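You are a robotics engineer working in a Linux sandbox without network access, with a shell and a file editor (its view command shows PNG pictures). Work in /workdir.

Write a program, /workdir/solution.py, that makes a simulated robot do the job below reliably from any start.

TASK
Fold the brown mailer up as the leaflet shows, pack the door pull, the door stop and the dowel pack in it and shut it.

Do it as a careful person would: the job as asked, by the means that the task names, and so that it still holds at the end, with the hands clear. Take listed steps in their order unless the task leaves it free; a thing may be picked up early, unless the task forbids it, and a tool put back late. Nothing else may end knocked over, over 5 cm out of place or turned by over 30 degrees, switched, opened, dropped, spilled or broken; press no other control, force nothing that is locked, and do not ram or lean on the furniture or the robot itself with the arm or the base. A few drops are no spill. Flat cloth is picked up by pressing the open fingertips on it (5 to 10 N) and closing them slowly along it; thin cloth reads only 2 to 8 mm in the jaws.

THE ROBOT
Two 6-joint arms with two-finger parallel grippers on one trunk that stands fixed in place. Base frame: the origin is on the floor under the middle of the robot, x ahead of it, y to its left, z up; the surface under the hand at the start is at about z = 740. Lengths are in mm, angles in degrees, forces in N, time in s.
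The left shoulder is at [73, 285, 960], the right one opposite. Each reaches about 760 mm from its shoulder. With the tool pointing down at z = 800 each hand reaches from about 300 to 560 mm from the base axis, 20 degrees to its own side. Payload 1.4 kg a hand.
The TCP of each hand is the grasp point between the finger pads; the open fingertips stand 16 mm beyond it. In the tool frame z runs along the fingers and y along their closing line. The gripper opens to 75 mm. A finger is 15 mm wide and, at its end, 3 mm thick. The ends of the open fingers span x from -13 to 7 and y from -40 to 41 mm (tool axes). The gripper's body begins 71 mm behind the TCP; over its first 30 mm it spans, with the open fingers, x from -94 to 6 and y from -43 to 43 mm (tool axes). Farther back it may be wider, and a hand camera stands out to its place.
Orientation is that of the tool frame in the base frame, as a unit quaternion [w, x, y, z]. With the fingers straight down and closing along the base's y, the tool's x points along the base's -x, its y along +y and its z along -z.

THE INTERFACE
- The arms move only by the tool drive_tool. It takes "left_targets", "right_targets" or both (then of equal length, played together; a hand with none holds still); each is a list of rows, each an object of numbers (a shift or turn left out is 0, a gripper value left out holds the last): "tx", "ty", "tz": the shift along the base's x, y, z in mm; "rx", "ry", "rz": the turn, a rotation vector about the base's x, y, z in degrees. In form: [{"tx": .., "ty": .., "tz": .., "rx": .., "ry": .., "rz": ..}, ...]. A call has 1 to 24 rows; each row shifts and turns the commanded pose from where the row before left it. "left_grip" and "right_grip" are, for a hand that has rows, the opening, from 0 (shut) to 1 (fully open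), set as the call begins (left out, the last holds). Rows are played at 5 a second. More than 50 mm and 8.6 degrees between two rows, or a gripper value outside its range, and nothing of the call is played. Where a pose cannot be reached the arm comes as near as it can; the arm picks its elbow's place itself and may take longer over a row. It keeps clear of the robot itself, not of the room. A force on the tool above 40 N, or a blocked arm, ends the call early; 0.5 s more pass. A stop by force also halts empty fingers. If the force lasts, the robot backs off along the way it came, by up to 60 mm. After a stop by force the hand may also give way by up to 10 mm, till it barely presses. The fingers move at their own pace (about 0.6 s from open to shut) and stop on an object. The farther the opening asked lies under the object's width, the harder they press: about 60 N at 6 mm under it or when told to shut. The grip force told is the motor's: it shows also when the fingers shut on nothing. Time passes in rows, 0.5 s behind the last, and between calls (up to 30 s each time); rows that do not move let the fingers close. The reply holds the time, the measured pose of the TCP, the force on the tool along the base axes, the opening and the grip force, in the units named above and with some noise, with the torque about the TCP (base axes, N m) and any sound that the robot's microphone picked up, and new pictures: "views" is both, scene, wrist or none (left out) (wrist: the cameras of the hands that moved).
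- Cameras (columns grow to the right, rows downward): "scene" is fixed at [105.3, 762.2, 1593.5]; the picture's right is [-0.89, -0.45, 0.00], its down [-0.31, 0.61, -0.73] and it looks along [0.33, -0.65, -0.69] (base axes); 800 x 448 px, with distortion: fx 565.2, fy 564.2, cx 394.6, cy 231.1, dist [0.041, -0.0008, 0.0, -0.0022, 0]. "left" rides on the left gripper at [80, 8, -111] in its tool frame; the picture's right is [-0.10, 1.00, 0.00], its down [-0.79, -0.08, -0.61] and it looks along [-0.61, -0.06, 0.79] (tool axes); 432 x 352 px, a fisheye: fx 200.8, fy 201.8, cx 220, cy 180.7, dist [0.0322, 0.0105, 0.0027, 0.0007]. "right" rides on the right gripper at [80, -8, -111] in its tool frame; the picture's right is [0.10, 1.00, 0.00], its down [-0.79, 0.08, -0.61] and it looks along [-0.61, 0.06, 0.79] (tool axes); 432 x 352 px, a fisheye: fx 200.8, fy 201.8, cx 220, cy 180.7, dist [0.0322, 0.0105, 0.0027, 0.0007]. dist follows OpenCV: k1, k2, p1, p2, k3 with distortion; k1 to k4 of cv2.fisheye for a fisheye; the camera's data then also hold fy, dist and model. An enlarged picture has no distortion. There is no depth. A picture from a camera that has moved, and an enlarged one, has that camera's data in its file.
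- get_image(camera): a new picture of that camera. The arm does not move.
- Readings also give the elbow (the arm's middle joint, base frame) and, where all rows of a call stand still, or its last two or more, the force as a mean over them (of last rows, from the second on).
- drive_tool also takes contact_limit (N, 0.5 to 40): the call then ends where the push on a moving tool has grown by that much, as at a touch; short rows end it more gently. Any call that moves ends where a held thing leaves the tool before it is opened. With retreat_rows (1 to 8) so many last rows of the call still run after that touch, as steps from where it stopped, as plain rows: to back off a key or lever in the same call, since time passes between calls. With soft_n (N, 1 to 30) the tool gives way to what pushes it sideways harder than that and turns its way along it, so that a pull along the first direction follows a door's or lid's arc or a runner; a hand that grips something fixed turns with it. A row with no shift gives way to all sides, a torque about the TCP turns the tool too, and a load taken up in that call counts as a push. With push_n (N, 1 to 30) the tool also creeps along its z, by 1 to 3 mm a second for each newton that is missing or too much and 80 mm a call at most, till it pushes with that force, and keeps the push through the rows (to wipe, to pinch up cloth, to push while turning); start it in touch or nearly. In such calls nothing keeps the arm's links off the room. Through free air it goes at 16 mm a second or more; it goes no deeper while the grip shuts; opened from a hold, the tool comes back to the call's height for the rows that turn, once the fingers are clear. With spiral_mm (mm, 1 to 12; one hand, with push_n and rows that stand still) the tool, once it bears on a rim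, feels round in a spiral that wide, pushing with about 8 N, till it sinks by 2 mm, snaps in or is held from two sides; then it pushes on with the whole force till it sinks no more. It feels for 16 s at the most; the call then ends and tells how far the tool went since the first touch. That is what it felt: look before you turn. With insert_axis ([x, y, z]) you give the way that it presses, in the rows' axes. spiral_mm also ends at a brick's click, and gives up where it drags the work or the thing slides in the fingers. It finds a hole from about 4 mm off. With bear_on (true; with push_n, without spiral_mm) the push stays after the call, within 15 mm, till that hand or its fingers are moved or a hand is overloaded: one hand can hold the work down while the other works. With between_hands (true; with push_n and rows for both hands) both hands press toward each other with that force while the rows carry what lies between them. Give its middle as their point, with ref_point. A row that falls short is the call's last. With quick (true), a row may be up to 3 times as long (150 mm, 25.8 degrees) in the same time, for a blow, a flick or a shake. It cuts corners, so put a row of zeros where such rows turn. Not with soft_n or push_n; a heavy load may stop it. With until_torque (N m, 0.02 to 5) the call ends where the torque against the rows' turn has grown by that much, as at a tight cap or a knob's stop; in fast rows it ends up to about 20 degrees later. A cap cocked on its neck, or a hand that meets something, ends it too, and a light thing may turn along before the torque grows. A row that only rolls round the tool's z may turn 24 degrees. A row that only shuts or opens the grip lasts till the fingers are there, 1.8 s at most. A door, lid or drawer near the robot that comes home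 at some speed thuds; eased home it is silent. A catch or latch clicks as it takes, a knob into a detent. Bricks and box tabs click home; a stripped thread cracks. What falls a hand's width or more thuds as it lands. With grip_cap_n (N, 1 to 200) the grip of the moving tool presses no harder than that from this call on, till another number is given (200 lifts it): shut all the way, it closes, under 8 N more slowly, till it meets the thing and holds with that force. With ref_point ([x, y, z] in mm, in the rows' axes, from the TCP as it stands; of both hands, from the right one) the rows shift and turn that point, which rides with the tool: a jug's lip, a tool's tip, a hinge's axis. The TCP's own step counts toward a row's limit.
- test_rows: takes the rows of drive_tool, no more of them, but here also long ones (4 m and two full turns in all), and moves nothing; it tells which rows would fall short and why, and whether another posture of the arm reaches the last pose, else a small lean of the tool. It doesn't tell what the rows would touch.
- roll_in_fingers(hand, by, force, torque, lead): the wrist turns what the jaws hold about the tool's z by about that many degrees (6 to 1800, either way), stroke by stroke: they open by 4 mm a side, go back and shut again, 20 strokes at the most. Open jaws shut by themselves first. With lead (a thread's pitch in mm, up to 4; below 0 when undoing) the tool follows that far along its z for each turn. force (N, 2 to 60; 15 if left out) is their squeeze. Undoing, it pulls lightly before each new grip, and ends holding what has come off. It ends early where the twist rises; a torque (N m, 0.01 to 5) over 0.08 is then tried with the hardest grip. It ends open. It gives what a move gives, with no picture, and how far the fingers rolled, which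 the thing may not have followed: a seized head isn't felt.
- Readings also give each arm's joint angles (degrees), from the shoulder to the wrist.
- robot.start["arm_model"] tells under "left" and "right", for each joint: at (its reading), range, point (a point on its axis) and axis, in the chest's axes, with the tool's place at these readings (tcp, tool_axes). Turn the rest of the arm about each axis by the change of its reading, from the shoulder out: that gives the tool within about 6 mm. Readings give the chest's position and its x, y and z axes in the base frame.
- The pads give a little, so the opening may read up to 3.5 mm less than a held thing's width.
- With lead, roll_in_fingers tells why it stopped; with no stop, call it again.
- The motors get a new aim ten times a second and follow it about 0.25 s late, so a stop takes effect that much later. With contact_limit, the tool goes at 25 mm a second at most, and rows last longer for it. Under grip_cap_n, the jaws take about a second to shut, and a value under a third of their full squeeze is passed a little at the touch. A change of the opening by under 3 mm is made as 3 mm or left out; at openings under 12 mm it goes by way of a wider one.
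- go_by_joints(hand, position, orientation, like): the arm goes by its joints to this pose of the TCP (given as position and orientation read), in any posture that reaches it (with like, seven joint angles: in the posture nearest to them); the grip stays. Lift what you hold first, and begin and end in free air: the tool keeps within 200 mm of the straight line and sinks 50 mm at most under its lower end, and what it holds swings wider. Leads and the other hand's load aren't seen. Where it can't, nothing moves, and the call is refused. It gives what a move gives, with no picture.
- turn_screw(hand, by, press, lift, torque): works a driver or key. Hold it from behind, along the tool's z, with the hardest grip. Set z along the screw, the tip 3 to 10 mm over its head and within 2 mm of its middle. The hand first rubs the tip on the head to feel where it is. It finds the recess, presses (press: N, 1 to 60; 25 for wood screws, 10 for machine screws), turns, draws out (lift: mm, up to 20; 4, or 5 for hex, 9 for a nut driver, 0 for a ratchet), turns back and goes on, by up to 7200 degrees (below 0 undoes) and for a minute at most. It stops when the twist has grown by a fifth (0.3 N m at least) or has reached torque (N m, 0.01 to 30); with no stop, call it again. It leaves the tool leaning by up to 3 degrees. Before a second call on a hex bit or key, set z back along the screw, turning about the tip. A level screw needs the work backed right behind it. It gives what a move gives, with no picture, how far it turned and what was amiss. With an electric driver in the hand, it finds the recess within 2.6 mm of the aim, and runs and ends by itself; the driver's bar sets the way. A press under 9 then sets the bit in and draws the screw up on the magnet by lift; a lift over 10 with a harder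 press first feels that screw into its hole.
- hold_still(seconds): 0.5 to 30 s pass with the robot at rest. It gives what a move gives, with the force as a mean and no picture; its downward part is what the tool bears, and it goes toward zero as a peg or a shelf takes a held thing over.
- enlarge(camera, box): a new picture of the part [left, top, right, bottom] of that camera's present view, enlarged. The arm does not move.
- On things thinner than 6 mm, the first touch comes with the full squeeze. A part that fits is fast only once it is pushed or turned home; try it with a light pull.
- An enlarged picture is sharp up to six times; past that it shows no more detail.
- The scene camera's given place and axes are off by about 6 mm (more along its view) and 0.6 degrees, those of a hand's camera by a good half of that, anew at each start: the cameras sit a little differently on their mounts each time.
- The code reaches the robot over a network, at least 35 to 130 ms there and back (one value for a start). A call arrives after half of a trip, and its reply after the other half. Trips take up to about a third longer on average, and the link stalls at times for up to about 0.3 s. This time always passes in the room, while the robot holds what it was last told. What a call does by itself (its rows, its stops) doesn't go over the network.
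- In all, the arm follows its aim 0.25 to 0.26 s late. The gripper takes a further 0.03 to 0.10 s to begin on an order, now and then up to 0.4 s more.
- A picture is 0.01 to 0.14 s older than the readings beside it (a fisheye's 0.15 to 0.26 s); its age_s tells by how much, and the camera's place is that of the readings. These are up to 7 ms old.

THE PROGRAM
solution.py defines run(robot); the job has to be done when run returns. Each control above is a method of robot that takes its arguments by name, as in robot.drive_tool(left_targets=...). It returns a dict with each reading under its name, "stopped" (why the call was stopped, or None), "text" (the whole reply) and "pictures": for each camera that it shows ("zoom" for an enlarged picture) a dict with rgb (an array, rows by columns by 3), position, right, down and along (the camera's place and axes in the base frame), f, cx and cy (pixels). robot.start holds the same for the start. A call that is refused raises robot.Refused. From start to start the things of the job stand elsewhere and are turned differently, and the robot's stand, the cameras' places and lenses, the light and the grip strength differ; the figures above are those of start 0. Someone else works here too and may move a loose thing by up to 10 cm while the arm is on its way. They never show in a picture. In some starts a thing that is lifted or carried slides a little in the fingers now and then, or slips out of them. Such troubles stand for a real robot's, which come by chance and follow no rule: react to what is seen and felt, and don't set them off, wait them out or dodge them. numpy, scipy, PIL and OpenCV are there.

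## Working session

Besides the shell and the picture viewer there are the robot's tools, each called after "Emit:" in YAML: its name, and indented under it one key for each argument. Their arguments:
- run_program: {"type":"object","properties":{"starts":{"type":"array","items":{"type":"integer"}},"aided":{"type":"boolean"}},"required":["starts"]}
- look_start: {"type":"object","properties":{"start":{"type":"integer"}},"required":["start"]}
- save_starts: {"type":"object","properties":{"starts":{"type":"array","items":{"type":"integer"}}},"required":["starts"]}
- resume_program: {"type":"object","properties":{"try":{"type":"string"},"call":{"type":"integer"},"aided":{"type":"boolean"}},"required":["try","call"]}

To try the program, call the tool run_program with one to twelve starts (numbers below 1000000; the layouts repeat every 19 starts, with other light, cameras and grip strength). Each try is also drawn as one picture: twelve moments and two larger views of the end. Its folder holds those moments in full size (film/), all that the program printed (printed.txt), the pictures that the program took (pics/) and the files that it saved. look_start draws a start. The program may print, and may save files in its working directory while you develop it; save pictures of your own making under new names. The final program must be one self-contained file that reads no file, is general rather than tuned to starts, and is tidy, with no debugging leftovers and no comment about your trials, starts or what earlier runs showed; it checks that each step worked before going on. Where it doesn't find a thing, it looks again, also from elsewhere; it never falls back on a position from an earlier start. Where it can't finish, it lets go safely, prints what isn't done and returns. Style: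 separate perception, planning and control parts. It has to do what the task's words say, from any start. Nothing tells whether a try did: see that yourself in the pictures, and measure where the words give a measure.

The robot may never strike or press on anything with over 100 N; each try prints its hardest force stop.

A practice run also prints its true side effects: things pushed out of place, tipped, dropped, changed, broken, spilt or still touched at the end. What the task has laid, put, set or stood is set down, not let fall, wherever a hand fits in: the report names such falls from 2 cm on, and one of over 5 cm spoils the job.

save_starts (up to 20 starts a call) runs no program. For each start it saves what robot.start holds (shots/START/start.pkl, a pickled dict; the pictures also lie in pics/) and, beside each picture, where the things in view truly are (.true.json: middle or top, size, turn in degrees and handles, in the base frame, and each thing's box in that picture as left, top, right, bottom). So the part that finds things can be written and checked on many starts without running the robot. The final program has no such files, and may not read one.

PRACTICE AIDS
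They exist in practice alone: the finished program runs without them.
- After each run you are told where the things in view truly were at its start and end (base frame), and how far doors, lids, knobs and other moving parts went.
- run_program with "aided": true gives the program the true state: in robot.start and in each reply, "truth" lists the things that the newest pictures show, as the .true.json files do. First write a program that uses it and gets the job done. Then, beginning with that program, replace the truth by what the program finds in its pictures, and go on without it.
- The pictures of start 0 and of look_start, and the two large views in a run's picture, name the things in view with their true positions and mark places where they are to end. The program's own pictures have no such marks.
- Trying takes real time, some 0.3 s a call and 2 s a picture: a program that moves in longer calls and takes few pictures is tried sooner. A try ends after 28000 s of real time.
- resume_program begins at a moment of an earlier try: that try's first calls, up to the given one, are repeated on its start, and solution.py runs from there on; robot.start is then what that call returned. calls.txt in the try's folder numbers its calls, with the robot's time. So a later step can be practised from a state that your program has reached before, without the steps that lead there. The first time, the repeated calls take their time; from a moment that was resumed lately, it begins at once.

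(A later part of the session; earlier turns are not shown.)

```bash
cd /workdir; for f in y1.py y2.py y3.py y4.py y5.py y6.py; do echo "#### $f"; cat $f; done
```

```text
#### y1.py
BACK=[(17,65,272,24,.5,0),(42,65,272,13,1,0),(63,65,189,9,1.2,0),(85,65,150,8,2,0),(110,60,118,7,2.5,0),(142,55,116,4,4,0),(160,55,116,4,4,0)]
BACKH=[(a,axes(f,c)) for a,f,c in[(17,(-.9,-.1,-.42),(0,-1,.1)),(45,(-.9,-.25,-.3),(0,-.7,.7)),(70,(-.8,-.45,-.35),(0,-.9,.45)),(110,(-.5,-.5,-.7),(0,-1,-.1)),(160,(-.2,-.1,-1),(0,-1,0))]]
FRONT=[(22,-45,-122,12,0,0),(70,-45,-120,6,2,0),(142,-45,-117,3,4,0)]
FRONTH=[(24,axes(slope(68,44),U)),(70,axes(slope(64,48),U)),(145,axes(slope(55,56),(1,-.6,0)))]
def dwell(H,s=8):H.note(H.robot.hold_still(seconds=s))
def part1(robot):
    H=Dev(robot);L,R=H.arms
    H.calibrate();H.tie();H.look('scene',take=False)
    H.pinch(R,np.array([50,-64,3]),-V,U,60);H.look('right')
    H.pinch(R,np.array([118,62.5,3]),V,U,60,shut=.72);H.look("right",take=False)
    H.box=b=H.box.folded({'back':18,'front':50})
    R.use();R.open(0);p,r,f=H.pushing('back',BACK,BACKH,17);H.travel(R,p+120*UP+b.rot@U*70,r);H.go(grip_cap_n=200)
    H.hold(L,(-8,-32,3),hand(108,45,100),height=130,force=14);H.show(L);H.look('right');b=H.box
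    p,r,f=H.pushing('back',BACK,BACKH,17);R.line(p+b.rot@U*70);R.line(p,speed=60)
    for a,c in((17,92),(92,127)):H.sweep(R,'back',BACK,BACKH,a,c);H.go(still=1);H.show(R,c);H.look('right',take=False)
    L.line(force=NO_FORCE,rows=3);p,r=L.planned();L.line(p+b.rot@[10,-45,55],speed=80);H.go();H.box=b.folded({'back':128,'front':30});p,r,f=H.pushing('front',FRONT,FRONTH,22);H.travel(L,p+b.rot@[-40,-110,50],r);H.go();H.show(R);H.look('left',take=False)
    for a,F in((135,3),(143,7),(150,14),(158,22)):
        p,r,f=H.pushing('back',BACK,BACKH,a);R.line(p,r,F*unit(unit(f)-2*UP),rows=3)
    H.go(still=1);H.show(R);H.look('left',take=False);dwell(H,7);H.show(R);H.look('left',take=False)
    R.line(*H.pushing('back',BACK,BACKH,140),rows=4)
    H.sweep(R,'back',BACK[-3:],BACKH,140,70,False);R.line(R.planned()[0]+b.rot@[120,40,60],force=NO_FORCE);H.go();H.expect(back=90);H.look('right');H.look('left')
    p,r,f=H.pushing('front',FRONT,FRONTH,22);H.travel(L,p+H.box.rot@[-15,-35,0],r);H.go()
    R.use();R.open(0);H.travel(R,H.box.point((55,-5,70)),H.box.rot@hand(165,76,-15));R.line(H.box.point((38,26,15)),speed=70);R.line(H.box.point((38,26,3)),speed=20);R.line(force=-15*UP,rows=4);H.go();H.show(R);H.look('right')
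    p,r,f=H.pushing('front',FRONT,FRONTH,22);L.line(p,speed=50)
    H.sweep(L,'front',FRONT,FRONTH,22,149);H.go(still=1);H.show(L)
    dwell(H,7);H.look('left',take=False)
    H.sweep(L,'front',FRONT,FRONTH,149,70,False);L.line(L.planned()[0]+H.box.rot@[-20,-30,70],force=NO_FORCE);H.go();H.expect(front=83);H.look('left');R.line(force=NO_FORCE,rows=3);R.line(H.box.point((45,10,40)));R.line(H.box.point((70,-25,105)));H.go();H.look('right')
    return H
#### y2.py
EAR=lambda s,m:[(a,m*u,s*v,o,f,g) for a,u,v,o,f,g in[(-45,150,102,6,0,0),(0,150,102,6,0,0),(50,148,104,6,.8,3),(90,141,108,6,1.2,2),(145,154,92,3,2,0)]]
FEH=[(-30,hand(135,52,-10)),(60,hand(162,41,0)),(143,hand(175,43,35))]
BEH=[(-30,hand(200,30,36)),(60,hand(145,41,50)),(143,hand(115,50,30))]
def mirror(arm,rot):
    return np.diag([-arm.side,1,1])@rot@np.diag([1,-arm.side,1])
def at(H,arm,u,v,z):return H.box.point((-arm.side*u,v,z))
def way(H,arm,d):return H.box.rot@(np.array(d,float)*[-arm.side,1,1])
def wall_pose(b,arm,u=55,lean=25,depth=25):
    s=arm.side;p,fr=b.on('front',-s*u,-137+depth);z=fr[:,1]*cos(lean)+s*fr[:,0]*sin(lean)
    return p,axes(z,-s*fr[:,0])
def grasp_wall(H,arm,angle=None):
    p,r=wall_pose(H.box,arm);arm.use();arm.open(40);H.travel(arm,p-55*r[:,2],r);arm.line(p,speed=60);H.go(still=1)
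    arm.open(0);H.go(still=5,grip_cap_n=30);H.show(arm)
    if angle:
        H.box=H.box.folded({'front':angle});arm.line(*wall_pose(H.box,arm),rows=3)
def release_wall(H,arm):
    arm.line(force=NO_FORCE,rows=2);H.go();arm.open(40);H.go(still=2);p,r=arm.planned();arm.line(p-60*r[:,2]);H.go()
def carry(H,arm,goal):
    box=H.box;spin=wrap(goal.yaw-box.yaw);count=1+int(max(abs(spin)/2.5,np.linalg.norm(goal.origin-box.origin)/8))
    for f in (1-cos(np.linspace(0,180,count+3)[1:]))/2:
        H.box=Mailer(*(box.origin+f*(goal.origin-box.origin))[:2],box.yaw+f*spin,box.folds);arm.line(*wall_pose(H.box,arm),force=NO_FORCE)
    H.settle(arm);arm.line(force=-4*UP,rows=2);H.go();H.show(arm)
def spot(arm,x,y,yaw):return Mailer(x,-arm.side*y,-90-arm.side*(yaw+90))
def pinch(H,arm,edge,outward,camera,peak,skew=0,shut=.86,slack=7):
    box=H.box;tool=lambda a:box.rot@axes((outward*sin(a)-UP*cos(a))*cos(skew)-camera*sin(skew),camera);out=box.rot@outward
    edge=box.point([*edge,0]);arm.use();arm.open(JAW);H.travel(arm,edge-out*30+70*UP,tool(-9));H.go()
    arm.use(out,JAW);arm.line(edge+slack*out+10*UP,speed=70);H.settle(arm);H.show(arm,'over')
    arm.line(edge+slack*out-UP,speed=20);arm.line(force=-3*UP,rows=2);H.go(still=1);H.show(arm,'landed')
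    arm.line(edge-3*out-UP,force=-3*UP-3*out,speed=15);H.go(still=1);H.show(arm,'slid')
    edge=edge+out*((arm.pose()[0]-edge)@out);place=edge-JAW*out+3*UP
    arm.use(-out,JAW);arm.line(place-2*UP,tool(-5),NO_FORCE,rows=3);arm.line(force=-19*UP,rows=4);H.go(still=1);H.show(arm,'pressed')
    arm.open(shut*JAW);H.go(still=5,grip_cap_n=14);H.show(arm,'closed');arm.use(-out);arm.line(place-2*UP,tool(peak),spin=20);H.go(still=15);H.show(arm,'tilted');H.look(arm.name,take=False)
    arm.open(JAW);H.go(still=2);arm.line(force=NO_FORCE,rows=3);arm.line(place+30*UP);arm.line(place+110*UP,tool(10),spin=45);H.go(still=1)
def ear(H,arm,wall,peak=140):
    name=f'{arm.name} {wall} ear';P=EAR(1 if wall=='back' else -1,-arm.side);K=[(a,mirror(arm,r)) for a,r in(BEH if wall=='back' else FEH)];a0=min(H.box.folds.get(name,0),0)-20
    arm.use();arm.open(0);p,r,f=H.pushing(name,P,K,a0);H.travel(arm,p-35*r[:,2],r);arm.line(p,speed=60);H.go(grip_cap_n=200)
    for a,b in((a0,90),(90,peak)):H.sweep(arm,name,P,K,a,b);H.go(still=1);H.show(arm,b);H.look(arm.name,take=False)
    dwell(H,6)
    H.sweep(arm,name,[P[2],P[-1]],K,peak,70,False);arm.line(arm.planned()[0]+way(H,arm,[50,0,60]),force=NO_FORCE);H.go();H.expect(**{name:85});H.look(arm.name)
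def part2(robot):
    H=part1(robot);L,R=H.arms
    H.rest(R);grasp_wall(H,L);carry(H,L,Mailer(420,0,-90));release_wall(H,L);H.look('left')
    for a in(L,R):
        pinch(H,a,(-a.side*259.7,0),-a.side*U,-V,53,skew=25);H.expect(**{a.name+' inner':25});H.look(a.name)
        if a is L:H.rest(L)
    for a in(L,R):
        o=H.other(a);grasp_wall(H,o,87);carry(H,o,spot(a,440,20,-88));H.look(a.name)
        ear(H,a,'front');carry(H,o,spot(a,425,0,-106));H.look(a.name);ear(H,a,'back');carry(H,o,spot(a,425,0,-90));H.look(a.name)
        if a is L:release_wall(H,R);H.travel(R,at(H,R,250,-40,130),H.box.rot@hand(170,60,45));H.go();H.look('right')
    return H
def run(robot):part2(robot)
#### y3.py
def upright(H,arm):
    name=arm.name+' back ear';b=H.box;w0,e0=b.folds['back'],b.folds[name]
    def pose(f):
        p,fr=b.folded({'back':w0+f*(88-w0),name:e0+min(1,2*f)*(88-e0)}).on(name,-arm.side*148,64+44);n=fr[:,2];dip=np.interp(w0+f*(88-w0),[57,91],[66,48])
        d=b.rot@slope(90,dip);d=unit(d-n*(d@n));x=np.cross(n,d)
        return p,axes(d,x*np.sign(x@b.rot@(-V*sin(dip)-UP*cos(dip)))),(b.rot@V*-1-5*UP)*min(1,2*f)
    arm.use();arm.open(28);p,r,_=pose(0);H.travel(arm,p-50*r[:,2],r);arm.line(p,speed=60);H.go(still=1)
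    arm.open(0);H.go(still=5,grip_cap_n=10)
    for f in np.linspace(0,1,8)[1:]:arm.line(*pose(f))
    H.go(still=2);H.show(arm);H.look(arm.name,take=False);arm.line(force=NO_FORCE,rows=3);H.go();arm.open(28);H.go(still=2);p,r=arm.planned();arm.line(p-60*r[:,2]);H.go();H.expect(back=85);H.look(arm.name)
def rtool(b,arm,dip,skew=20):return b.rot@mirror(arm,axes((-U*cos(dip)-UP*sin(dip))*cos(skew)+V*sin(skew),-V))
def roll(H,R,v=-15):
    b=H.box;R.use();R.open(0);H.travel(R,at(H,R,285,v,30),rtool(b,R,30));H.go(grip_cap_n=200)
    for u,z,dip,gap,look in[(238,7,30,None,0),(205,55,30,None,0),(191,79,30,55,0),(149,102,30,None,0),(135,106,30,44,0),(122,104,30,None,0),(104,103,35,None,1),(90,95,50,None,0),(80,84,70,None,0),(76,66,85,None,0),(78,50,90,None,1)]:
        if gap is not None:
            H.go();R.open(gap);H.go(still=3);R.use(way(H,R,UP-U),gap)
        R.line(at(H,R,u,v,z),rtool(b,R,dip),speed=50,spin=25)
        if look:H.go(still=2);H.show(R);H.look(R.name,take=False)
    for gap,z in((30,40),(9,30)):
        R.use(way(H,R,U),gap);R.open(gap*(gap>10));R.line(at(H,R,111,v,z),rows=3);H.go(still=5,grip_cap_n=200);H.show(R);H.look(R.name,take=False)
    o=H.other(R);release_wall(H,o);H.rest(o)
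    R.open(0);H.go(still=2,grip_cap_n=10)
    for t in np.linspace(0,35,8)[1:]:
        p0,r0=R.planned();R.use(way(H,R,-U),50*sin(t)+9*cos(t)-3*sin(t));R.line(at(H,R,100,v,30),rtool(b,R,90+t),-6*UP,spin=25,speed=200)
    H.go(still=2);H.show(R);H.look(R.name,take=False)
    for F in(14,22,30):
        R.line(force=-F*UP,rows=3);H.go(still=3);H.show(R);H.look(R.name,take=False)
    R.line(force=NO_FORCE,rows=4);H.go()
    R.open(55);H.go(still=4);H.show(R);H.look(R.name,take=False)
def part3(robot):
    H=part2(robot);L,R=H.arms
    if H.box.folds['back']<85:upright(H,R)
    roll(H,R)
    return H
def run(robot):part3(robot)
#### y4.py
BEH=[(-30,hand(207,28,89)),(55,hand(182,35,100)),(143,hand(138,35,101))]
EARS={'back':[(-45,152,84,6,0,0),(-10,151,84,6,0,0),(40,151,84,6,.9,0),(90,150,84,6,1.2,0),(145,153,84,3,1.8,0)],'front':[(-45,151,-100,6,0,0),(-10,151,-100,6,0,0),(40,151,-100,6,.9,0),(90,150,-100,6,1.2,0),(145,154,-94,3,1.8,0)]}
def ear(H,arm,wall,peak=142):
    o=H.other(arm);name=f'{arm.name} {wall} ear';P=np.array(EARS[wall])*[1,-arm.side,1,1,1,1];K=[(a,mirror(arm,r)) for a,r in(BEH if wall=='back' else FEH)];a0=min(H.box.folds.get(name,0),0)-14
    arm.use();arm.open(0);p,r,f=H.pushing(name,P,K,a0);H.travel(arm,p-35*r[:,2],r);arm.line(p,speed=60);o.line(force=-9*UP,rows=3);o.brace();H.go(grip_cap_n=200)
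    for a,b in((a0,45),(45,90),(90,peak)):H.sweep(arm,name,P,K,a,b,holder=o);H.go(still=1);H.show(arm,b);H.look(arm.name,take=False)
    dwell(H,6)
    H.sweep(arm,name,[P[2],P[-1]],K,peak,70,False,o);arm.line(arm.planned()[0]+way(H,arm,[50,0,60]),force=NO_FORCE);o.brace();H.go();H.expect(**{name:85});H.look(arm.name)
def tipped(H,arm,angle):
    p,r=wall_pose(H.box,arm);edge=H.box.point((-arm.side*108,0,0));R=turn(H.box.rot@V,-arm.side*angle)
    return edge+R@(p-edge),R@r
def roll2(H,R,v=-15):
    o=H.other(R);b=H.box;R.use();R.open(0);H.travel(R,at(H,R,290,v,25),rtool(b,R,30));H.go(grip_cap_n=200)
    o.line(*tipped(H,o,5),2*UP,rows=5);R.line(at(H,R,280,v,8),speed=40);H.go(still=2);H.show(o);H.look(R.name,take=False)
    R.line(at(H,R,238,v,7),speed=50);H.go();H.show(R);H.look(R.name,take=False)
    o.line(*tipped(H,o,0),NO_FORCE,rows=5);o.line(force=-9*UP,rows=2);o.brace()
    for u,z,dip,gap,look in[(205,55,30,None,1),(191,79,30,55,0),(149,102,30,None,0),(135,106,30,44,0),(122,104,30,None,0),(104,103,35,None,1)]:
        if gap is not None:
            H.go();R.open(gap);H.go(still=3);R.use(way(H,R,UP-U),gap)
        R.line(at(H,R,u,v,z),rtool(b,R,dip),speed=50,spin=25)
        if look:H.go(still=2);H.show(R);H.look(R.name,take=False)
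    for u,z,dip,fu,fz,look in[(90,95,50,-1,-1,0),(80,84,70,0,-2,0),(74,66,85,.5,-2.5,1),(72,48,95,1.5,-2,0),(76,30,102,2,-1.5,1),(84,16,107,2.5,-1,1)]:
        R.line(at(H,R,u,v,z),rtool(b,R,dip),way(H,R,(fu,0,fz)),speed=50,spin=25)
        if look:H.go(still=2);H.show(R);H.look(R.name,take=False)
    def st(tag):H.show(R,tag);H.look(R.name,take=False)
    R.use(way(H,R,-U),27);R.open(0);R.line(at(H,R,100,v,17),force=-2*UP,rows=4);H.go(still=6,grip_cap_n=10);st('cap10')
    R.open(0);H.go(still=6,grip_cap_n=20);st('cap20')
    R.open(0);H.go(still=6,grip_cap_n=4);st('cap4')
    R.line(force=-8*UP,rows=3);H.go(still=4);st('down')
    R.line(force=NO_FORCE,rows=3);R.open(44);H.go(still=4);st('open')
def run(robot):
    H=part1(robot);L,R=H.arms
    H.rest(R);grasp_wall(H,L);carry(H,L,Mailer(420,0,-90))
    a,o=R,L;H.expect(front=85);carry(H,o,spot(a,425,0,-106));H.look(a.name)
    ear(H,a,'back');carry(H,o,spot(a,440,20,-88));H.look(a.name);ear(H,a,'front')
    if H.box.folds['back']<85:upright(H,R)
    roll2(H,R)
    press(H,R)
    return H
def press(H,R,v=-5):
    b=H.box;R.use();R.line(at(H,R,105,v-25,105),rtool(b,R,85),speed=80);H.go();o=H.other(R);release_wall(H,o);H.rest(o);R.open(0)
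    rot=b.rot@mirror(R,axes(slope(90,70),U));H.travel(R,at(H,R,103,v,100),rot);H.settle(R);H.show(R);H.look(R.name,take=False)
    R.line(at(H,R,103,v,76),speed=20);H.go()
    for F in(5,10,18,26,32):
        R.line(force=-F*UP,rows=3);H.go(still=4);H.show(R,F);H.look(R.name,take=False)
    R.line(force=NO_FORCE,rows=4);R.line(at(H,R,103,v,130));H.go(still=2);H.look(R.name,take=False)
#### y5.py
def roll3(H,R,v=-15):
    o=H.other(R);b=H.box;R.use();R.open(0);H.travel(R,at(H,R,290,v,25),rtool(b,R,30));H.go()
    def st(tag):H.show(R,tag);H.look(R.name,take=False)
    o.line(*tipped(H,o,5),2*UP,rows=5);R.line(at(H,R,280,v,8),speed=40);H.go(still=2);st('tipped')
    R.line(at(H,R,238,v,7),speed=50);H.go()
    o.line(*tipped(H,o,0),NO_FORCE,rows=5);o.line(force=-9*UP,rows=2);o.brace()
    for u,z,dip,gap,fu,fz,look in[(205,55,30,None,0,0,0),(191,79,30,55,0,0,0),(149,102,30,None,-.5,.5,0),(135,106,30,44,-.6,.3,0),(122,104,30,None,-.8,0,0),(104,103,35,None,-1,0,1),(90,95,50,None,-1,-1,0),(80,84,70,None,0,-2,0),(74,66,85,None,.5,-2.5,0),(72,48,95,None,1.5,-2,0),(76,30,102,None,2,-1.5,0),(84,16,107,None,2.5,-1,1)]:
        if gap is not None:
            H.go();R.open(gap);H.go(still=3);R.use(way(H,R,UP-U),gap)
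        R.line(at(H,R,u,v,z),rtool(b,R,dip),way(H,R,(fu,0,fz)),speed=50,spin=25)
        if look:H.go(still=2);st(u)
    R.use(way(H,R,-U),24);R.open(0);R.line(at(H,R,100,v,17),force=-2*UP,rows=4);H.go(still=7,grip_cap_n=20);st('cap20')
    R.line(force=-10*UP,rows=3);H.go(still=3);st('down')
    R.open(0);H.go(still=5,grip_cap_n=4);st('cap4')
    R.line(force=NO_FORCE,rows=3);R.open(44);H.go(still=3);st('open')
    R.use();R.line(at(H,R,105,v-15,105),rtool(b,R,85),speed=80);H.go();release_wall(H,o);H.rest(o);R.open(0);H.look(R.name)
    rot=b.rot@mirror(R,axes(slope(90,70),U));H.travel(R,at(H,R,104,-5,95),rot);H.settle(R)
    R.line(at(H,R,104,-5,76),speed=20);R.line(force=-17*UP,rows=5);H.go(still=3);st('pressed')
    R.line(force=NO_FORCE,rows=3);R.line(at(H,R,104,-15,130));H.go(still=1);H.look(R.name)
_r4=run
def part5(robot):
    H=_r4(robot);L,R=H.arms
    H.look('right');a,o=L,R
    grasp_wall(H,o);carry(H,o,spot(a,425,0,-106));H.look(o.name)
    ear(H,a,'back');carry(H,o,spot(a,440,20,-88));H.look(a.name);ear(H,a,'front')
    roll3(H,L)
    return H
def run(robot):part5(robot)
#### y6.py
def wing_pose(b,a,phi=47,u=143,v=222):
    s=-a.side;p,fr=b.on(a.name+' wing',s*u,v);e1,e2=s*fr[:,0],fr[:,1]
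    return p,axes(-(cos(phi)*e1+sin(phi)*e2),sin(phi)*e1-cos(phi)*e2)
def wings(H):
    def st(tag):
        for a in H.arms:H.show(a,tag)
        H.look('right',take=False)
    for a in H.arms:
        p,r=wing_pose(H.box,a);a.use();a.open(32);H.travel(a,p-55*r[:,2],r);H.go()
    for a in H.arms:a.line(*wing_pose(H.box,a),speed=60)
    H.go(still=1)
    for a in H.arms:a.open(0)
    H.go(still=5,grip_cap_n=20);st('gripped')
    for part in([(w,0) for w in np.linspace(0,96,17)[1:]],[(96,l) for l in np.linspace(0,39,11)[1:]]):
        for w,l in part:
            H.box=H.box.folded({'left wing':w,'right wing':w,'lid':l})
            for a in H.arms:a.line(*wing_pose(H.box,a),speed=200,spin=45)
        H.go(still=2);st((w,l))
    def move(dx,w,l,rows):
        b=H.box;H.box=Mailer(b.x+dx,b.y+dx/2,b.yaw+abs(dx)/12,{**b.folds,'left wing':w,'right wing':w,'lid':l})
        for a in H.arms:a.line(*wing_pose(H.box,a),rows=rows)
    move(30,92,42,6);H.go(still=30);st('peak');move(-5,88,36,3);move(-5,84,29,4);H.go(still=3);st('eased')
    for a in H.arms:a.open(22)
    H.go(still=3);st('open')
    for a in H.arms:p,r=a.planned();a.line(p-27*r[:,2]+5*UP,speed=80);a.line(p-30*r[:,2]+30*UP+way(H,a,(70,0,0)),turn(H.box.rot@U,-12)@r,speed=80)
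    H.go();H.look('right');H.look('scene')
TUCKH=[(17,hand(148,62,-10)),(60,hand(124,68,-45)),(110,hand(120,66,-52)),(180,hand(104,36,-62))]
def tuck_pose(H,lid,a,r,off,fn,ft):
    p,fr=H.box.folded({'lid':lid,'tuck':a}).on('tuck',10,261.4+r,off)
    return p,H.box.rot@blend(TUCKH,lid+a),fn*fr[:,2]+ft*fr[:,1]
def follow(H,R,o,keys,step=6):
    keys=np.array(keys,float)
    for k0,k1 in zip(keys,keys[1:]):
        n=1+int(np.abs(k1-k0)[:2].sum()/step)
        for f in np.arange(1,n+1)/n:
            p,r,F=tuck_pose(H,*(k0+f*(k1-k0)));R.line(p,r,F)
            while len(o.queue)<len(R.queue):o.brace(-F,p)
def tuck(H):
    L,R=H.arms;b=H.box;l0=b.folds['lid']
    def st(tag):H.show(R,tag);H.look('right',take=False);H.look('left',take=False)
    L.use();L.open(0);H.travel(L,b.point((-112,-25,100)),b.rot@axes(slope(0,50),-V));H.go()
    R.use();R.open(0);p,r,f=tuck_pose(H,l0,0,56,30,0,0);H.travel(R,p,r);H.go()
    L.line(b.point((-104.5,-25,86)),speed=60);H.settle(L);L.line(b.point((-104.5,-25,77)),speed=20);L.line(force=-10*UP,rows=3);L.brace();H.go();H.show(L);H.look('left',take=False)
    for keys in([(l0,0,56,30,0,0),(l0,0,56,4,0,0),(l0+6,4,56,3,.3,0),(42,10,56,3,.6,0)],[(42,10,56,3,.6,0),(50,25,56,3,1.2,-1)],[(50,25,56,3,1.2,-1),(51,55,56,3,1.7,-1)],[(51,55,56,3,1.7,-1),(50,105,56,3,2,.3)]):
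        follow(H,R,L,keys);H.go(still=1);st(keys[-1][:2])
    follow(H,R,L,[(50,105,56,3,2,.3),(46,70,56,4,0,0),(34,45,56,4,0,0),(30,35,56,15,0,0),(30,35,40,15,0,0)],10);H.go(still=1);st('back')
    for keys in([(30,35,40,15,0,0),(32,45,40,3,0,0),(46,60,40,3,.8,0),(50,90,40,3,2.3,0),(52,114,40,3,3,1)],[(52,114,40,3,3,1),(70,112,40,3,2.8,1.5)]):
        follow(H,R,L,keys,5);H.go(still=1);st(keys[-1][:2])
    p,r=R.planned();R.line(p-50*r[:,2],force=NO_FORCE,speed=60);L.brace();H.go(still=1);H.look('right')
    L.line(force=NO_FORCE,rows=3);p,r=L.planned();L.line(p-60*r[:,2]);H.go();H.look('left');H.look('scene')
    if 'DRY' in globals():H.expect(lid=68,tuck=100)
def shut(H):
    L,R=H.arms;b=H.box;l0=b.folds['lid'];rot=b.rot@hand(130,70,0)
    on=lambda l,off:b.folded({'lid':l}).on('lid',0,137+105,off)[0]
    H.travel(R,on(l0,40),rot);R.line(on(l0,4),speed=60)
    for l in np.linspace(l0,91,6)[1:]:R.line(on(l,2),force=-2.5*UP,speed=40)
    H.go(still=2);H.show(R);H.look('right',take=False)
    R.line(force=-7*UP,rows=3);H.go(still=2);H.show(R);H.look('right',take=False)
    R.line(force=NO_FORCE,rows=3);R.line(on(90,70),speed=60);H.go(still=3);H.look('right',take=False);dwell(H,5);H.look('right')
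def run(robot):
    H=part5(robot);H.look('right');wings(H);tuck(H);shut(H)
```

```bash
cd /workdir; for f in y8.py y9.py z1.py x6.py z2.py; do echo "#### $f"; cat $f; done; sed -n 130,224p core.py
```

```text
#### y8.py
KINDS={
 'door pull':dict(outline=[(-65,17),(-65,-17),(-45,-17),(-39,5),(39,5),(45,-17),(65,-17),(65,17)],height=16,grip=(0,11),twist=0,width=12,squeeze=25),
 'up':dict(outline=[(-65,8),(-65,-8),(65,-8),(65,8)],height=34,grip=(0,0),twist=0,width=16,squeeze=25),
 'door stop':dict(outline=[(-55,15),(-55,-15),(55,-15),(55,-12)],height=17,grip=(-16,-4.8),twist=-7,width=21,squeeze=20),
 'dowel pack':dict(outline=[(-40,22.5),(-40,-22.5),(40,-22.5),(40,22.5)],height=16,grip=(0,0),twist=0,width=45,squeeze=7)}
class Thing:
    def __init__(s,name,x,y,yaw,floor=TABLE):
        s.name=name;s.__dict__.update(KINDS[name]);s.x,s.y,s.yaw,s.floor=x,y,yaw,floor;s.rot=turn(UP,yaw);s.origin=np.array([x,y,floor])
    def point(s,p):return s.origin+np.asarray(p,float)@s.rot.T
    def hold(s,end,tilt,lean=0,gap=None):
        along=end*turn(UP,s.yaw+s.twist)@U;gap=s.width if gap is None else gap
        rot=turn(along,lean)@axes(-UP*cos(tilt)-along*sin(tilt),along)
        return s.point([*s.grip,3.5+6.5*abs(sin(tilt))+(gap/2)*abs(sin(lean))])-along*(6*sin(tilt)-2),rot
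def see(H,name,c='scene'):
    for t in H.look(c,take=False).get('truth',[]):
        if t['name']==name.replace('up','door pull'):p=H.cal(t['centre']);say('   ',name,p,t['yaw'],'tilt',t['tilt'],'local',H.box.local(p));return Thing('up' if name=='door pull' and 755<p[2]<759 else name,p[0],p[1],t['yaw'])
def overlook(H,arm,T,d=190):
    best=None
    for tilt in(0,15,30,45):
        rot=leaning(heading(T.origin-arm.chain.points[0]),tilt);p=T.origin-rot@unit([-.35,0,1])*d*1.35-rot@(H.cameras[arm].nominal[0]-arm.point);q,e=arm.posture(p,rot)
        if e<.5 and arm.margin(q)>8:break
    arm.open(JAW);H.travel(arm,p,rot);H.go(still=2);return see(H,T.name,arm.name)
def choose(arm,T):
    best=None
    for end in(1,-1):
        for tilt in(10,20,30):
            for lean in(0,-8,8):
                q,e=arm.posture(*T.hold(end,tilt,lean));s=min(arm.margin(q),25)-5*e-.1*abs(tilt-20)-abs(lean)
                if best is None or s>best[0]:best=s,end,tilt,lean
    say('grasp',best);return best
def draw(H,arm,T,r=470):
    d=(T.origin-arm.chain.points[0])*[1,1,0];rot=leaning(heading(d),40);p=T.point([*T.grip,T.height+4]);shift=unit(d)*(r-np.linalg.norm(d))
    arm.open(15);H.travel(arm,p+40*UP,rot);arm.line(p+8*UP,speed=60);arm.line(p,speed=20);arm.line(force=-4*UP,rows=2);H.go(still=1);H.show(arm,'press');see(H,T.name,arm.name)
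    arm.line(p+shift,force=-4*UP+2.2*unit(shift),speed=60);H.go(still=1);H.show(arm,'drawn');see(H,T.name,arm.name);arm.line(force=NO_FORCE,rows=2);arm.line(p+shift+60*UP);H.go()
    return Thing(T.name,*(T.origin+shift)[:2],T.yaw)
def pick(H,arm,T):
    _,end,tilt,lean=choose(arm,T);gap=min(JAW,T.width+30);p,r=T.hold(end,tilt,lean,gap)
    arm.open(gap);H.travel(arm,p+45*UP,r);arm.line(p+18*UP,speed=60);H.settle(arm);arm.line(p,speed=30);H.go(still=1);H.show(arm,'down')
    arm.open(0);H.go(still=8,grip_cap_n=T.squeeze);H.show(arm,'shut');arm.line(p+60*UP,speed=80);H.go();H.show(arm,'up');see(H,T.name,arm.name)
    return end,tilt
def put(H,arm,name,end,tilt,v,z):
    b=H.box;K=KINDS[name];yaw=b.yaw+(0 if end*arm.side<0 else 180)-K['twist']
    T=Thing(name,*b.point((0,v,0))[:2],yaw,TABLE+z)
    if z>10:T=Thing(name,*(2*T.origin-T.point([*T.grip,0]))[:2],yaw,TABLE+z)
    gv=b.local(T.point([*T.grip,0]))[1];lean=np.interp(gv,[-5,25,47],[0,12,19]);p,r=T.hold(end,tilt);r=turn(b.rot@U,lean)@r
    p=p+UP*sin(lean)*(gv-b.local(T.point(np.c_[T.outline,np.zeros(len(T.outline))]))[:,1].min())
    H.travel(arm,p+(100-z)*UP-b.rot@V*lean*.4,r);H.settle(arm);H.show(arm,'over');see(H,name,arm.name);arm.line(p+12*UP,speed=70);arm.line(p-UP,speed=20);arm.line(force=-2*UP,rows=2);H.go(still=1);H.show(arm,'set');see(H,name,arm.name)
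    arm.line(force=NO_FORCE,rows=2);arm.open(T.width+10);H.go(still=4);arm.line(p+(110-z)*UP-b.rot@V*lean*.6,speed=90);H.go();see(H,name,arm.name)
def pack(H):
    L,R=H.arms;H.rest(L,R);TT={n:see(H,n) for n in KINDS if n!='up'};TT={n:T or Thing(n,*{'door stop':(296,-409,-58),'door pull':(493,400,-93),'dowel pack':(652,-384,-60)}[n]) for n,T in TT.items()}
    for a,n,v,z in((L,'door pull',36,3),(R,'dowel pack',-14,3),(R,'door stop',-14,19)):
        a.use();T=overlook(H,a,TT[n]) or TT[n];H.robot.enlarge(camera=a.name,box=[120,40,320,200])
        if n=='dowel pack':T=draw(H,a,T);T=overlook(H,a,T) or T
        for _ in range(3):
            try:put(H,a,T.name,*pick(H,a,T),v,z);break
            except Setback as e:
                say('setback',e);a.line(a.planned()[0]+60*UP);H.go();H.anchor(a);T=overlook(H,a,T) or T;H.robot.enlarge(camera=a.name,box=[120,40,320,200])
        if a is L:H.rest(L)
    H.rest(R)
def run(robot):
    H=part5(robot);pack(H);H.look('scene');wings(H);tuck(H);shut(H)
#### y9.py
def wings(H):
    L,R=H.arms
    def st(tag):
        for a in H.arms:H.show(a,tag)
        H.look('right',take=False)
    for a in H.arms:
        p,r=wing_pose(H.box,a);a.use();a.open(32);H.travel(a,p-55*r[:,2],r);H.go()
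    for a in H.arms:a.line(*wing_pose(H.box,a),speed=60)
    H.go(still=1)
    for a in H.arms:a.open(0)
    H.go(still=5,grip_cap_n=20);st('gripped')
    for part in([(w,0) for w in np.linspace(0,96,17)[1:]],[(96,l) for l in np.linspace(0,39,11)[1:]]):
        for w,l in part:
            H.box=H.box.folded({'left wing':w,'right wing':w,'lid':l})
            for a in H.arms:a.line(*wing_pose(H.box,a),speed=200,spin=45)
        H.go(still=2);st((w,l))
    b=H.box
    for f in np.linspace(0,1,13)[1:]:
        H.box=Mailer(b.x+f*(524-b.x),b.y+f*(80-b.y),b.yaw+f*(-85-b.yaw),{**b.folds,'left wing':96-6*f,'right wing':96-6*f,'lid':39+f})
        for a in H.arms:a.line(*wing_pose(H.box,a),rows=1)
    H.go(still=3);st('peak')
    def leave(a):
        a.open(22);H.go(still=3);H.look('right',take=False);p,r=a.planned();a.line(p-27*r[:,2]+5*UP,speed=80);a.line(p-30*r[:,2]+30*UP+way(H,a,(70,0,0)),turn(H.box.rot@U,-12)@r,speed=80);H.go()
    L.brace();leave(R);H.look('right');b=H.box
    R.open(34);p,r=tuck_grip(b);H.travel(R,p-45*r[:,2],r);R.line(p,speed=60);H.go(still=1);H.show(R,'at tuck');H.look('right',take=False)
    R.open(0);H.go(still=5,grip_cap_n=20);H.show(R,'gripped');leave(L);H.look('left',take=False)
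    for a in np.linspace(0,56,9)[1:]:R.line(*tuck_grip(b.folded({'lid':38,'tuck':a})),speed=100)
    H.go(still=1);H.show(R,'folded');H.expect(lid=38,tuck=56);H.look('right')
def tuck_grip(b,dl=92,u=57,r=46):
    p,fr=b.on('tuck',u,261.4+r);e1,e2=fr[:,0],fr[:,1]
    return p,axes(-(cos(dl)*e1+sin(dl)*e2),sin(dl)*e1-cos(dl)*e2)
def vee(b,arm,l,a,r1=52,r2=27,lean=42,u=-48):
    b=b.folded({'lid':l,'tuck':a});p1=b.on('tuck',u,261.4+r1,1.5)[0];p2=b.on('lid',u,261.4-r2,1.5)[0];y=unit(p2-p1);e=b.rot@U;z=np.cross(y,e);e=-arm.side*e
    return (p1+p2)/2,axes(z*cos(lean)-e*sin(lean),e),np.linalg.norm(p2-p1),z
def tuck(H):
    L,R=H.arms;b=H.box;L.point=np.array([6.,0,16])
    def st(tag):H.show(L,tag);H.look('left',take=False)
    l0,a0=b.folds['lid'],b.folds['tuck'];p,r,g,z=vee(b,L,l0,a0);L.open(g);H.travel(L,p-35*z,r);H.settle(L);st('over');L.line(p-8*z,speed=50);L.line(p+z,speed=20);L.line(force=1.5*z,rows=1);H.go(still=1);st('landed')
    L.open(g-4);H.go(still=2,grip_cap_n=20);st('nipped')
    R.open(20);H.go(still=3);H.look('left',take=False);p,r=R.planned();R.line(p-28*r[:,2]+4*UP);R.line(p-32*r[:,2]+b.rot@[110,0,70],turn(b.rot@U,-25)@r);H.go();H.look('left',take=False)
    K=np.array([(l0,a0,1.5),(40,78,1.5),(42,98,1),(46,116,1),(56,116,1),(66,116,1)],float)
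    for k0,k1 in zip(K,K[1:]):
        for f in np.linspace(0,1,6)[1:]:
            l,a,F=k0+f*(k1-k0);p,r,g,z=vee(b,L,l,a);L.line(p,r,F*z)
            if f==.4:H.go();L.open(vee(b,L,*k1[:2])[2])
        H.go(still=1,grip_cap_n=20);st((k1[:2],g))
    L.open(g+22);H.go(still=3);st('open');p,r=L.planned();L.line(p-60*r[:,2],force=NO_FORCE);H.go(still=2);H.expect(lid=65,tuck=100);H.look('left');H.look('scene')
    L.use();L.open(0)
def shut(H):
    R,L=H.arms;b=H.box;l0=b.folds['lid'];rot=b.rot@hand(70,72)
    on=lambda l,off:(b.folded({'lid':l}).on('lid',0,137+100,off)[0],rot)
    H.travel(R,*on(l0,30));R.line(*on(l0,3),speed=60)
    for l in np.linspace(l0,91,6)[1:]:R.line(*on(l,1.5),force=-3*UP,speed=40)
    H.go(still=2);H.show(R);H.look('left',take=False)
    R.line(force=-9*UP,rows=3);H.go(still=2);H.show(R);H.look('left',take=False)
    R.line(force=NO_FORCE,rows=3);R.line(*on(90,70),speed=60);H.go(still=3);H.look('left',take=False);dwell(H,10);H.look('left');H.look('scene')
def run(robot):
    H=part5(robot);H.look('right');wings(H);tuck(H);H.rest(H.right);shut(H)
#### z1.py
def between(a,b,f):
    return Mailer(a.x+f*(b.x-a.x),a.y+f*(b.y-a.y),a.yaw+f*wrap(b.yaw-a.yaw),{n:a.folds.get(n,0)+f*(v-a.folds.get(n,0)) for n,v in b.folds.items()})
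def tuck_grip(b,dl=62,u=42,r=46):
    p,fr=b.on('tuck',u,261.4+r);e1,e2=fr[:,0],fr[:,1]
    return p,axes(-(cos(dl)*e1+sin(dl)*e2),sin(dl)*e1-cos(dl)*e2)
def side_grip(b,dl=-13,r=41,depth=8):
    p,fr=b.on('tuck',-93+depth,261.4+r);e1,e2=-fr[:,0],fr[:,1]
    return p,axes(-(cos(dl)*e1+sin(dl)*e2),e2)
def wings(H):
    L,R=H.arms
    def st(tag):
        for a in H.arms:H.show(a,tag)
        H.look('right',take=False)
    for a in H.arms:
        p,r=wing_pose(H.box,a);a.use();a.open(32);H.travel(a,p-55*r[:,2],r);H.go()
    for a in H.arms:a.line(*wing_pose(H.box,a),speed=60)
    H.go(still=1)
    for a in H.arms:a.open(0)
    H.go(still=5,grip_cap_n=20)
    for part in([(w,0) for w in np.linspace(0,96,17)[1:]],[(96,l) for l in np.linspace(0,39,11)[1:]]):
        for w,l in part:
            H.box=H.box.folded({'left wing':w,'right wing':w,'lid':l})
            for a in H.arms:a.line(*wing_pose(H.box,a),speed=200,spin=45)
        H.go(still=2)
    b=H.box;goal=Mailer(522,15,-86,{**b.folds,'left wing':90,'right wing':90,'lid':40})
    for f in np.linspace(0,1,11)[1:]:
        H.box=between(b,goal,f)
        for a in H.arms:a.line(*wing_pose(H.box,a),rows=1)
    H.go(still=3);st('peak')
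    def leave(a):
        a.open(22);H.go(still=3);p,r=a.planned();a.line(p-27*r[:,2]+5*UP,speed=80);a.line(p-30*r[:,2]+30*UP+way(H,a,(70,0,0)),turn(H.box.rot@U,-12)@r,speed=80);H.go()
    L.brace();leave(R);H.look('right');b=H.box
    R.open(34);p,r=tuck_grip(b);H.travel(R,p-45*r[:,2],r);R.line(p,speed=60);H.go(still=1);H.show(R,'at tuck')
    R.open(0);H.go(still=5,grip_cap_n=20);H.show(R,'gripped');leave(L);H.look('left',take=False)
    for goal,n in((b.folded({'lid':62,'tuck':0}),8),(Mailer(582,-180,-70,{**b.folds,'lid':79,'tuck':0}),20)):
        b=H.box
        for f in (1-cos(np.linspace(0,180,n+1)[1:]))/2:H.box=between(b,goal,f);R.line(*tuck_grip(H.box))
        H.go(still=3);H.show(R,'carried');H.look('right',take=False)
def tuck(H):
    L,R=H.arms;b=H.box
    def st(tag):H.show(L,tag);H.show(R,tag);H.look('right',take=False)
    (p0,r0),(p1,r1)=R.planned(),R.pose();p,r=side_grip(b);p=p1+r1@r0.T@(p-p0);L.open(30);H.travel(L,p-45*r[:,2],r);H.settle(L);L.line(p,speed=50);H.go(still=2);H.show(L,'at side')
    L.open(0);H.go(still=5,grip_cap_n=40);H.show(L,'gripped')
    R.open(22);H.go(still=3);p,r=R.planned();R.line(p-36*r[:,2]);H.go();H.look('left',take=False)
    def finger(b,F):
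        p,fr=b.on('lid',-15,137+36,2);return p,b.rot@hand(104,62,10),F*fr[:,2]
    L.line(*side_grip(b),rows=2);p,r,_=finger(b,0);R.open(0);H.travel(R,p-40*r[:,2],r);R.line(p+8*UP,speed=60);R.line(p,speed=20);R.line(force=finger(b,3)[2],rows=3);H.go(still=1);st('held')
    K=np.array([(79,0,0,3),(62,22,2.5,3),(55,50,3,3.5),(52,82,3,3.5),(50.5,100,3,3.5),(49.5,108,3,3.5),(48.5,116,3,3.5),(57,114,1.5,3),(65,112,1,3)],float)
    for k0,k1 in zip(K,K[1:]):
        n_=9 if np.abs(k1-k0).max()>12 else 6
        for f in np.linspace(0,1,n_+1)[1:]:
            l,a,F,N=k0+f*(k1-k0);c=b.folded({'lid':l,'tuck':a});p,r,n=finger(c,N);R.line(p,r,n);L.line(*side_grip(c),-F*unit(n),spin=60)
            if round(f*n_)%3==0:H.go(still=1);L.stiffen()
        H.show(L,k1[:2]);H.show(R);say('   trim',L.trim,L.aim-L.reading);H.look('left' if k1[1]>105 else 'right',take=False)
    c=b.folded({'lid':65,'tuck':101});L.line(*side_grip(c),rows=3);L.relax();R.line(force=finger(c,2)[2],rows=5);H.go(still=2);st('eased')
    L.open(12);H.go(still=3);p,r=L.planned();L.line(p-40*r[:,2],force=NO_FORCE,speed=60);H.go(still=2);st('away')
    R.line(force=NO_FORCE,rows=2);p,r=R.planned();R.line(p-60*r[:,2]);H.go(still=2);H.expect(lid=66,tuck=100);H.look('left');H.look('scene')
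def shut(H):
    L,R=H.arms;b=H.box;l0=b.folds['lid'];rot=b.rot@hand(104,62,10)
    on=lambda l,off:(b.folded({'lid':l}).on('lid',0,137+100,off)[0],rot)
    H.travel(R,*on(l0,30));R.line(*on(l0,3),speed=60)
    for l in np.linspace(l0,91,6)[1:]:R.line(*on(l,1.5),force=-3*UP,speed=40)
    H.go(still=2);H.show(R);H.look('left',take=False)
    R.line(force=-9*UP,rows=3);H.go(still=2);H.show(R);H.look('left',take=False)
    R.line(force=NO_FORCE,rows=3);R.line(*on(90,70),speed=60);H.go(still=3);H.look('left',take=False);dwell(H,10);H.look('left');H.look('scene')
def run(robot):
    H=part5(robot);H.look('right');wings(H);tuck(H);shut(H)
#### x6.py
EAR=lambda s:[(-25,150,s*102,6,0,0),(0,150,s*102,6,0,0),(50,150,s*102,6,.8,7),(90,148,s*101,6,1.2,3),(148,147,s*98,3,2,-6)]
FEH=[(0,hand(168,40,-20)),(70,hand(180,42,-20)),(145,hand(189,45,10))]
BEH=[(0,hand(190,30,55)),(70,hand(145,40,60)),(145,hand(130,52,50))]
def slide(H,handles,goal):
    box=H.box;spin=wrap(goal.yaw-box.yaw);count=1+int(max(abs(spin)/2.5,np.linalg.norm(goal.origin-box.origin)/12))
    way=[Mailer(*(box.origin+f*(goal.origin-box.origin))[:2],box.yaw+f*spin,box.folds) for f in np.linspace(0,1,count+1)]
    some=[way[0],way[count//2],way[-1]];trees=[cKDTree(b.cloud()) for b in some];rots={}
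    for arm,h in zip(H.arms,handles):
        arm.use();arm.open(0);best=None
        for lean in(0,-25,25):
            for tilt in(5,20,35):
                for roll in(0,-45,45):
                    az=heading(some[1].point(h)-arm.chain.points[0]);rot=turn(slope(az,0),lean)@leaning(az,tilt,roll);s=[]
                    for b,T in zip(some,trees):
                        q,e=arm.posture(b.point(h),rot);s.append(min(arm.room(q,T,beyond=45),2*arm.margin(q)-e,22))
                    s=min(s)-.1*(abs(lean)+tilt)-.02*abs(roll)
                    if best is None or s>best[0]:best=s,rot,(lean,tilt,roll)
        say(best[0],best[2]);rots[arm]=best[1];H.hold(arm,h,box.rot.T@best[1],force=9,height=70)
    for a,b in zip(way,way[1:]):
        for arm,h in zip(H.arms,handles):arm.line(b.point(h),force=-9*UP+5*unit(b.point(h)-a.point(h)),speed=1e3)
    H.go(still=1);H.box=way[-1]
    for arm in H.arms:H.show(arm);arm.line(force=NO_FORCE,rows=3);arm.line(arm.planned()[0]+110*UP)
    H.go();H.look('left')
def part2(robot):
    H=part1(robot);L,R=H.arms
    H.rest(R);slide(H,[(-205,0,3),(205,0,3)],Mailer(410,0,-90));H.rest(L)
    H.pinch(R,np.array([186,0,3]),U,-V,55,skew=20);H.look('right')
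    H.travel(R,H.box.point((250,-40,130)),H.box.rot@hand(170,60,45));H.go()
    H.hold(L,(-45,-5,3),hand(40,58,-30));H.show(L);H.look('right')
    for name,s,K in(('right front ear',-1,FEH),('right back ear',1,BEH)):
        R.use();R.open(0);p,r,f=H.pushing(name,EAR(s),K,-20);H.travel(R,p-35*r[:,2],r);R.line(p,speed=60);H.go(grip_cap_n=200)
        for a,b in((-20,50),(50,100),(100,148)):H.sweep(R,name,EAR(s),K,a,b);H.go(still=1);H.show(R,b);H.look('right',take=False)
        H.sweep(R,name,EAR(s),K,148,62,False);R.line(R.planned()[0]+H.box.rot@[50,0,60],force=NO_FORCE);H.go();H.look('right')
    return H
#### z2.py
SURVEY=(330,180,-20,12,-85),(400,150,-15,28,0),(390,400,15,28,0),(310,430,25,12,85)
def run(robot):
    H=Dev(robot);L,R=H.arms
    H.calibrate();H.tie();say('survey',H.n());H.look('scene',take=False)
    import pickle;out=[]
    for a in H.arms:
        for x,y,az,tilt,roll in SURVEY:
            H.travel(a,np.array([x,y*a.side,1020.]),leaning(az*a.side,tilt,-roll*a.side));H.go(still=2);v=H.shoot(a);out.append(('survey',a.name,v.picture,v.place,v.rot,v.hidden,H.reply.get('truth')))
        T={t['name']:t for o in out for t in o[-1] or []}
        for n in('door pull','door stop','dowel pack'):
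            if n in T and T[n]['centre'][1]*a.side>0:
                o=H.cal(T[n]['centre'])
                for tilt in(0,15,30,45):
                    rot=leaning(heading(o-a.chain.points[0]),tilt);p=o-rot@unit([-.3,0,1])*230-rot@(H.cameras[a].nominal[0]-a.point);q,e=a.posture(p,rot)
                    if e<.5 and a.margin(q)>8 and p[0]<500:break
                try:H.travel(a,p,rot);H.go(still=2);v=H.shoot(a);out.append((n,a.name,v.picture,v.place,v.rot,v.hidden,H.reply.get('truth')))
                except Setback as e:say(e)
        H.rest(a)
    pickle.dump((out,[(b.x,b.y,b.yaw) for b in H.T0]),open('survey.pkl','wb'))


def mailer_panels():
    """Outline, hinge and parent of each panel, in the plane of the flat blank: u across, v toward the lid."""
    panels = {}

    def add(name, parent, pivot, axis, outline):
        panels[name] = dict(parent=parent, pivot=np.array([*pivot, 0.0]), axis=np.array([*axis, 0.0]),
                            outline=np.array(outline, float))

    def both(half):
        return half + [(-u, v) for u, v in half[::-1]]

    add('base', None, (0, 0), (1, 0), both([(108.3, -64), (108.3, 64)]))
    add('front', 'base', (0, -64), (-1, 0),
        both([(0.1, -126), (6, -127.5), (10, -132), (11, -136.5), (105.3, -136.5), (105.3, -64)]))
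    add('back', 'base', (0, 64), (1, 0), both([(105.3, 64), (105.3, 137)]))
    add('lid', 'back', (0, 137), (1, 0), both([(97.3, 137), (97.3, 261.4)]))
    add('tuck', 'lid', (0, 261.4), (1, 0),
        both([(93, 261.4), (93, 306), (91.3, 314.4), (86.6, 321.6), (79.4, 326.3), (71, 328)]))
    flaps = [
        ('front ear', 'front', 105, [(105, -135), (140, -132.5), (165, -119.3), (165, -71), (161, -67.3), (105, -67.3)]),
        ('back ear', 'back', 105, [(105, 67.3), (161, 67.3), (165, 71), (165, 119.3), (140, 132.5), (105, 135)]),
        ('outer', 'base', 108.3, [(108.3, -65.2), (181.3, -65.2), (181.3, 65.2), (108.3, 65.2)]),
        ('top', 'outer', 181.3, [(181.3, -61.3), (188.1, -61.2), (188.1, 61.2), (181.3, 61.3)]),
        ('inner', 'top', 188.1, [(188.1, -61.2), (259.7, -58.2), (259.7, 58.2), (188.1, 61.2)]),
        ('wing', 'lid', 97.1, [(97.1, 139), (107, 140), (118, 144), (129, 151), (141, 162), (152, 175.5),
                               (162, 191), (162, 231), (97.1, 254)])]
    for side, s in (('right', 1), ('left', -1)):
        for name, parent, u, outline in flaps:
            parent = parent if parent in panels else f'{side} {parent}'
            add(f'{side} {name}', parent, (s * u, 0), (0, -s), [(s * a, b) for a, b in outline][::s])
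    return panels


PANELS = mailer_panels()
CARD = 3.0


def inside(outline, points):
    """Which points lie in a polygon."""
    x, y = points[..., 0, None], points[..., 1, None]
    a, b = outline, np.roll(outline, -1, 0)
    slope = (b[:, 0] - a[:, 0]) / (b[:, 1] - a[:, 1] + 1e-12)
    return (((a[:, 1] > y) != (b[:, 1] > y)) & (x < a[:, 0] + slope * (y - a[:, 1]))).sum(-1) % 2 == 1


def fill(outline, step):
    """Points that cover a polygon and its rim."""
    low, high = outline.min(0), outline.max(0)
    grid = np.stack(np.meshgrid(*[np.arange(a + step / 2, b, step) for a, b in zip(low, high)]), -1).reshape(-1, 2)
    rim = [np.linspace(a, b, 1 + int(np.linalg.norm(b - a) / step), endpoint=False)
           for a, b in zip(outline, np.roll(outline, -1, 0))]
    points = np.vstack([grid[inside(outline, grid)], *rim])
    return np.c_[points, np.zeros(len(points))]


SURFACES = {name: fill(panel['outline'], 9) for name, panel in PANELS.items()}


class Mailer:
    """Where the mailer lies and how far each crease is folded."""

    def __init__(self, x, y, yaw, folds=None):
        self.x, self.y, self.yaw = x, y, yaw
        self.folds = dict(folds or {})
        self.rot = turn(UP, yaw)
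        self.origin = np.array([x, y, TABLE])

    def point(self, local):
        return self.origin + np.asarray(local, float) @ self.rot.T

    def local(self, point):
        return (np.asarray(point, float) - self.origin) @ self.rot

    def folded(self, folds):
        return Mailer(self.x, self.y, self.yaw, {**self.folds, **folds})

    def frames(self):
        """Rotation and shift that take each panel's mid-plane from the flat blank into the room."""
        frames = {'base': (self.rot, self.origin + UP * CARD / 2)}
        for name, panel in PANELS.items():
            if panel['parent']:
                rot, shift = frames[panel['parent']]
                fold = turn(panel['axis'], self.folds.get(name, 0))
                frames[name] = rot @ fold, shift + rot @ (panel['pivot'] - fold @ panel['pivot'])
        return frames

    def on(self, name, u, v, off=0.0):
        """Place of a point of the flat blank that rides with a panel, off its outer face, and the panel's axes."""
        rot, shift = self.frames()[name]
        return rot @ [u, v, -off] + shift, rot

    def cloud(self):
        return np.vstack([SURFACES[name] @ rot.T + shift for name, (rot, shift) in self.frames().items()])
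```

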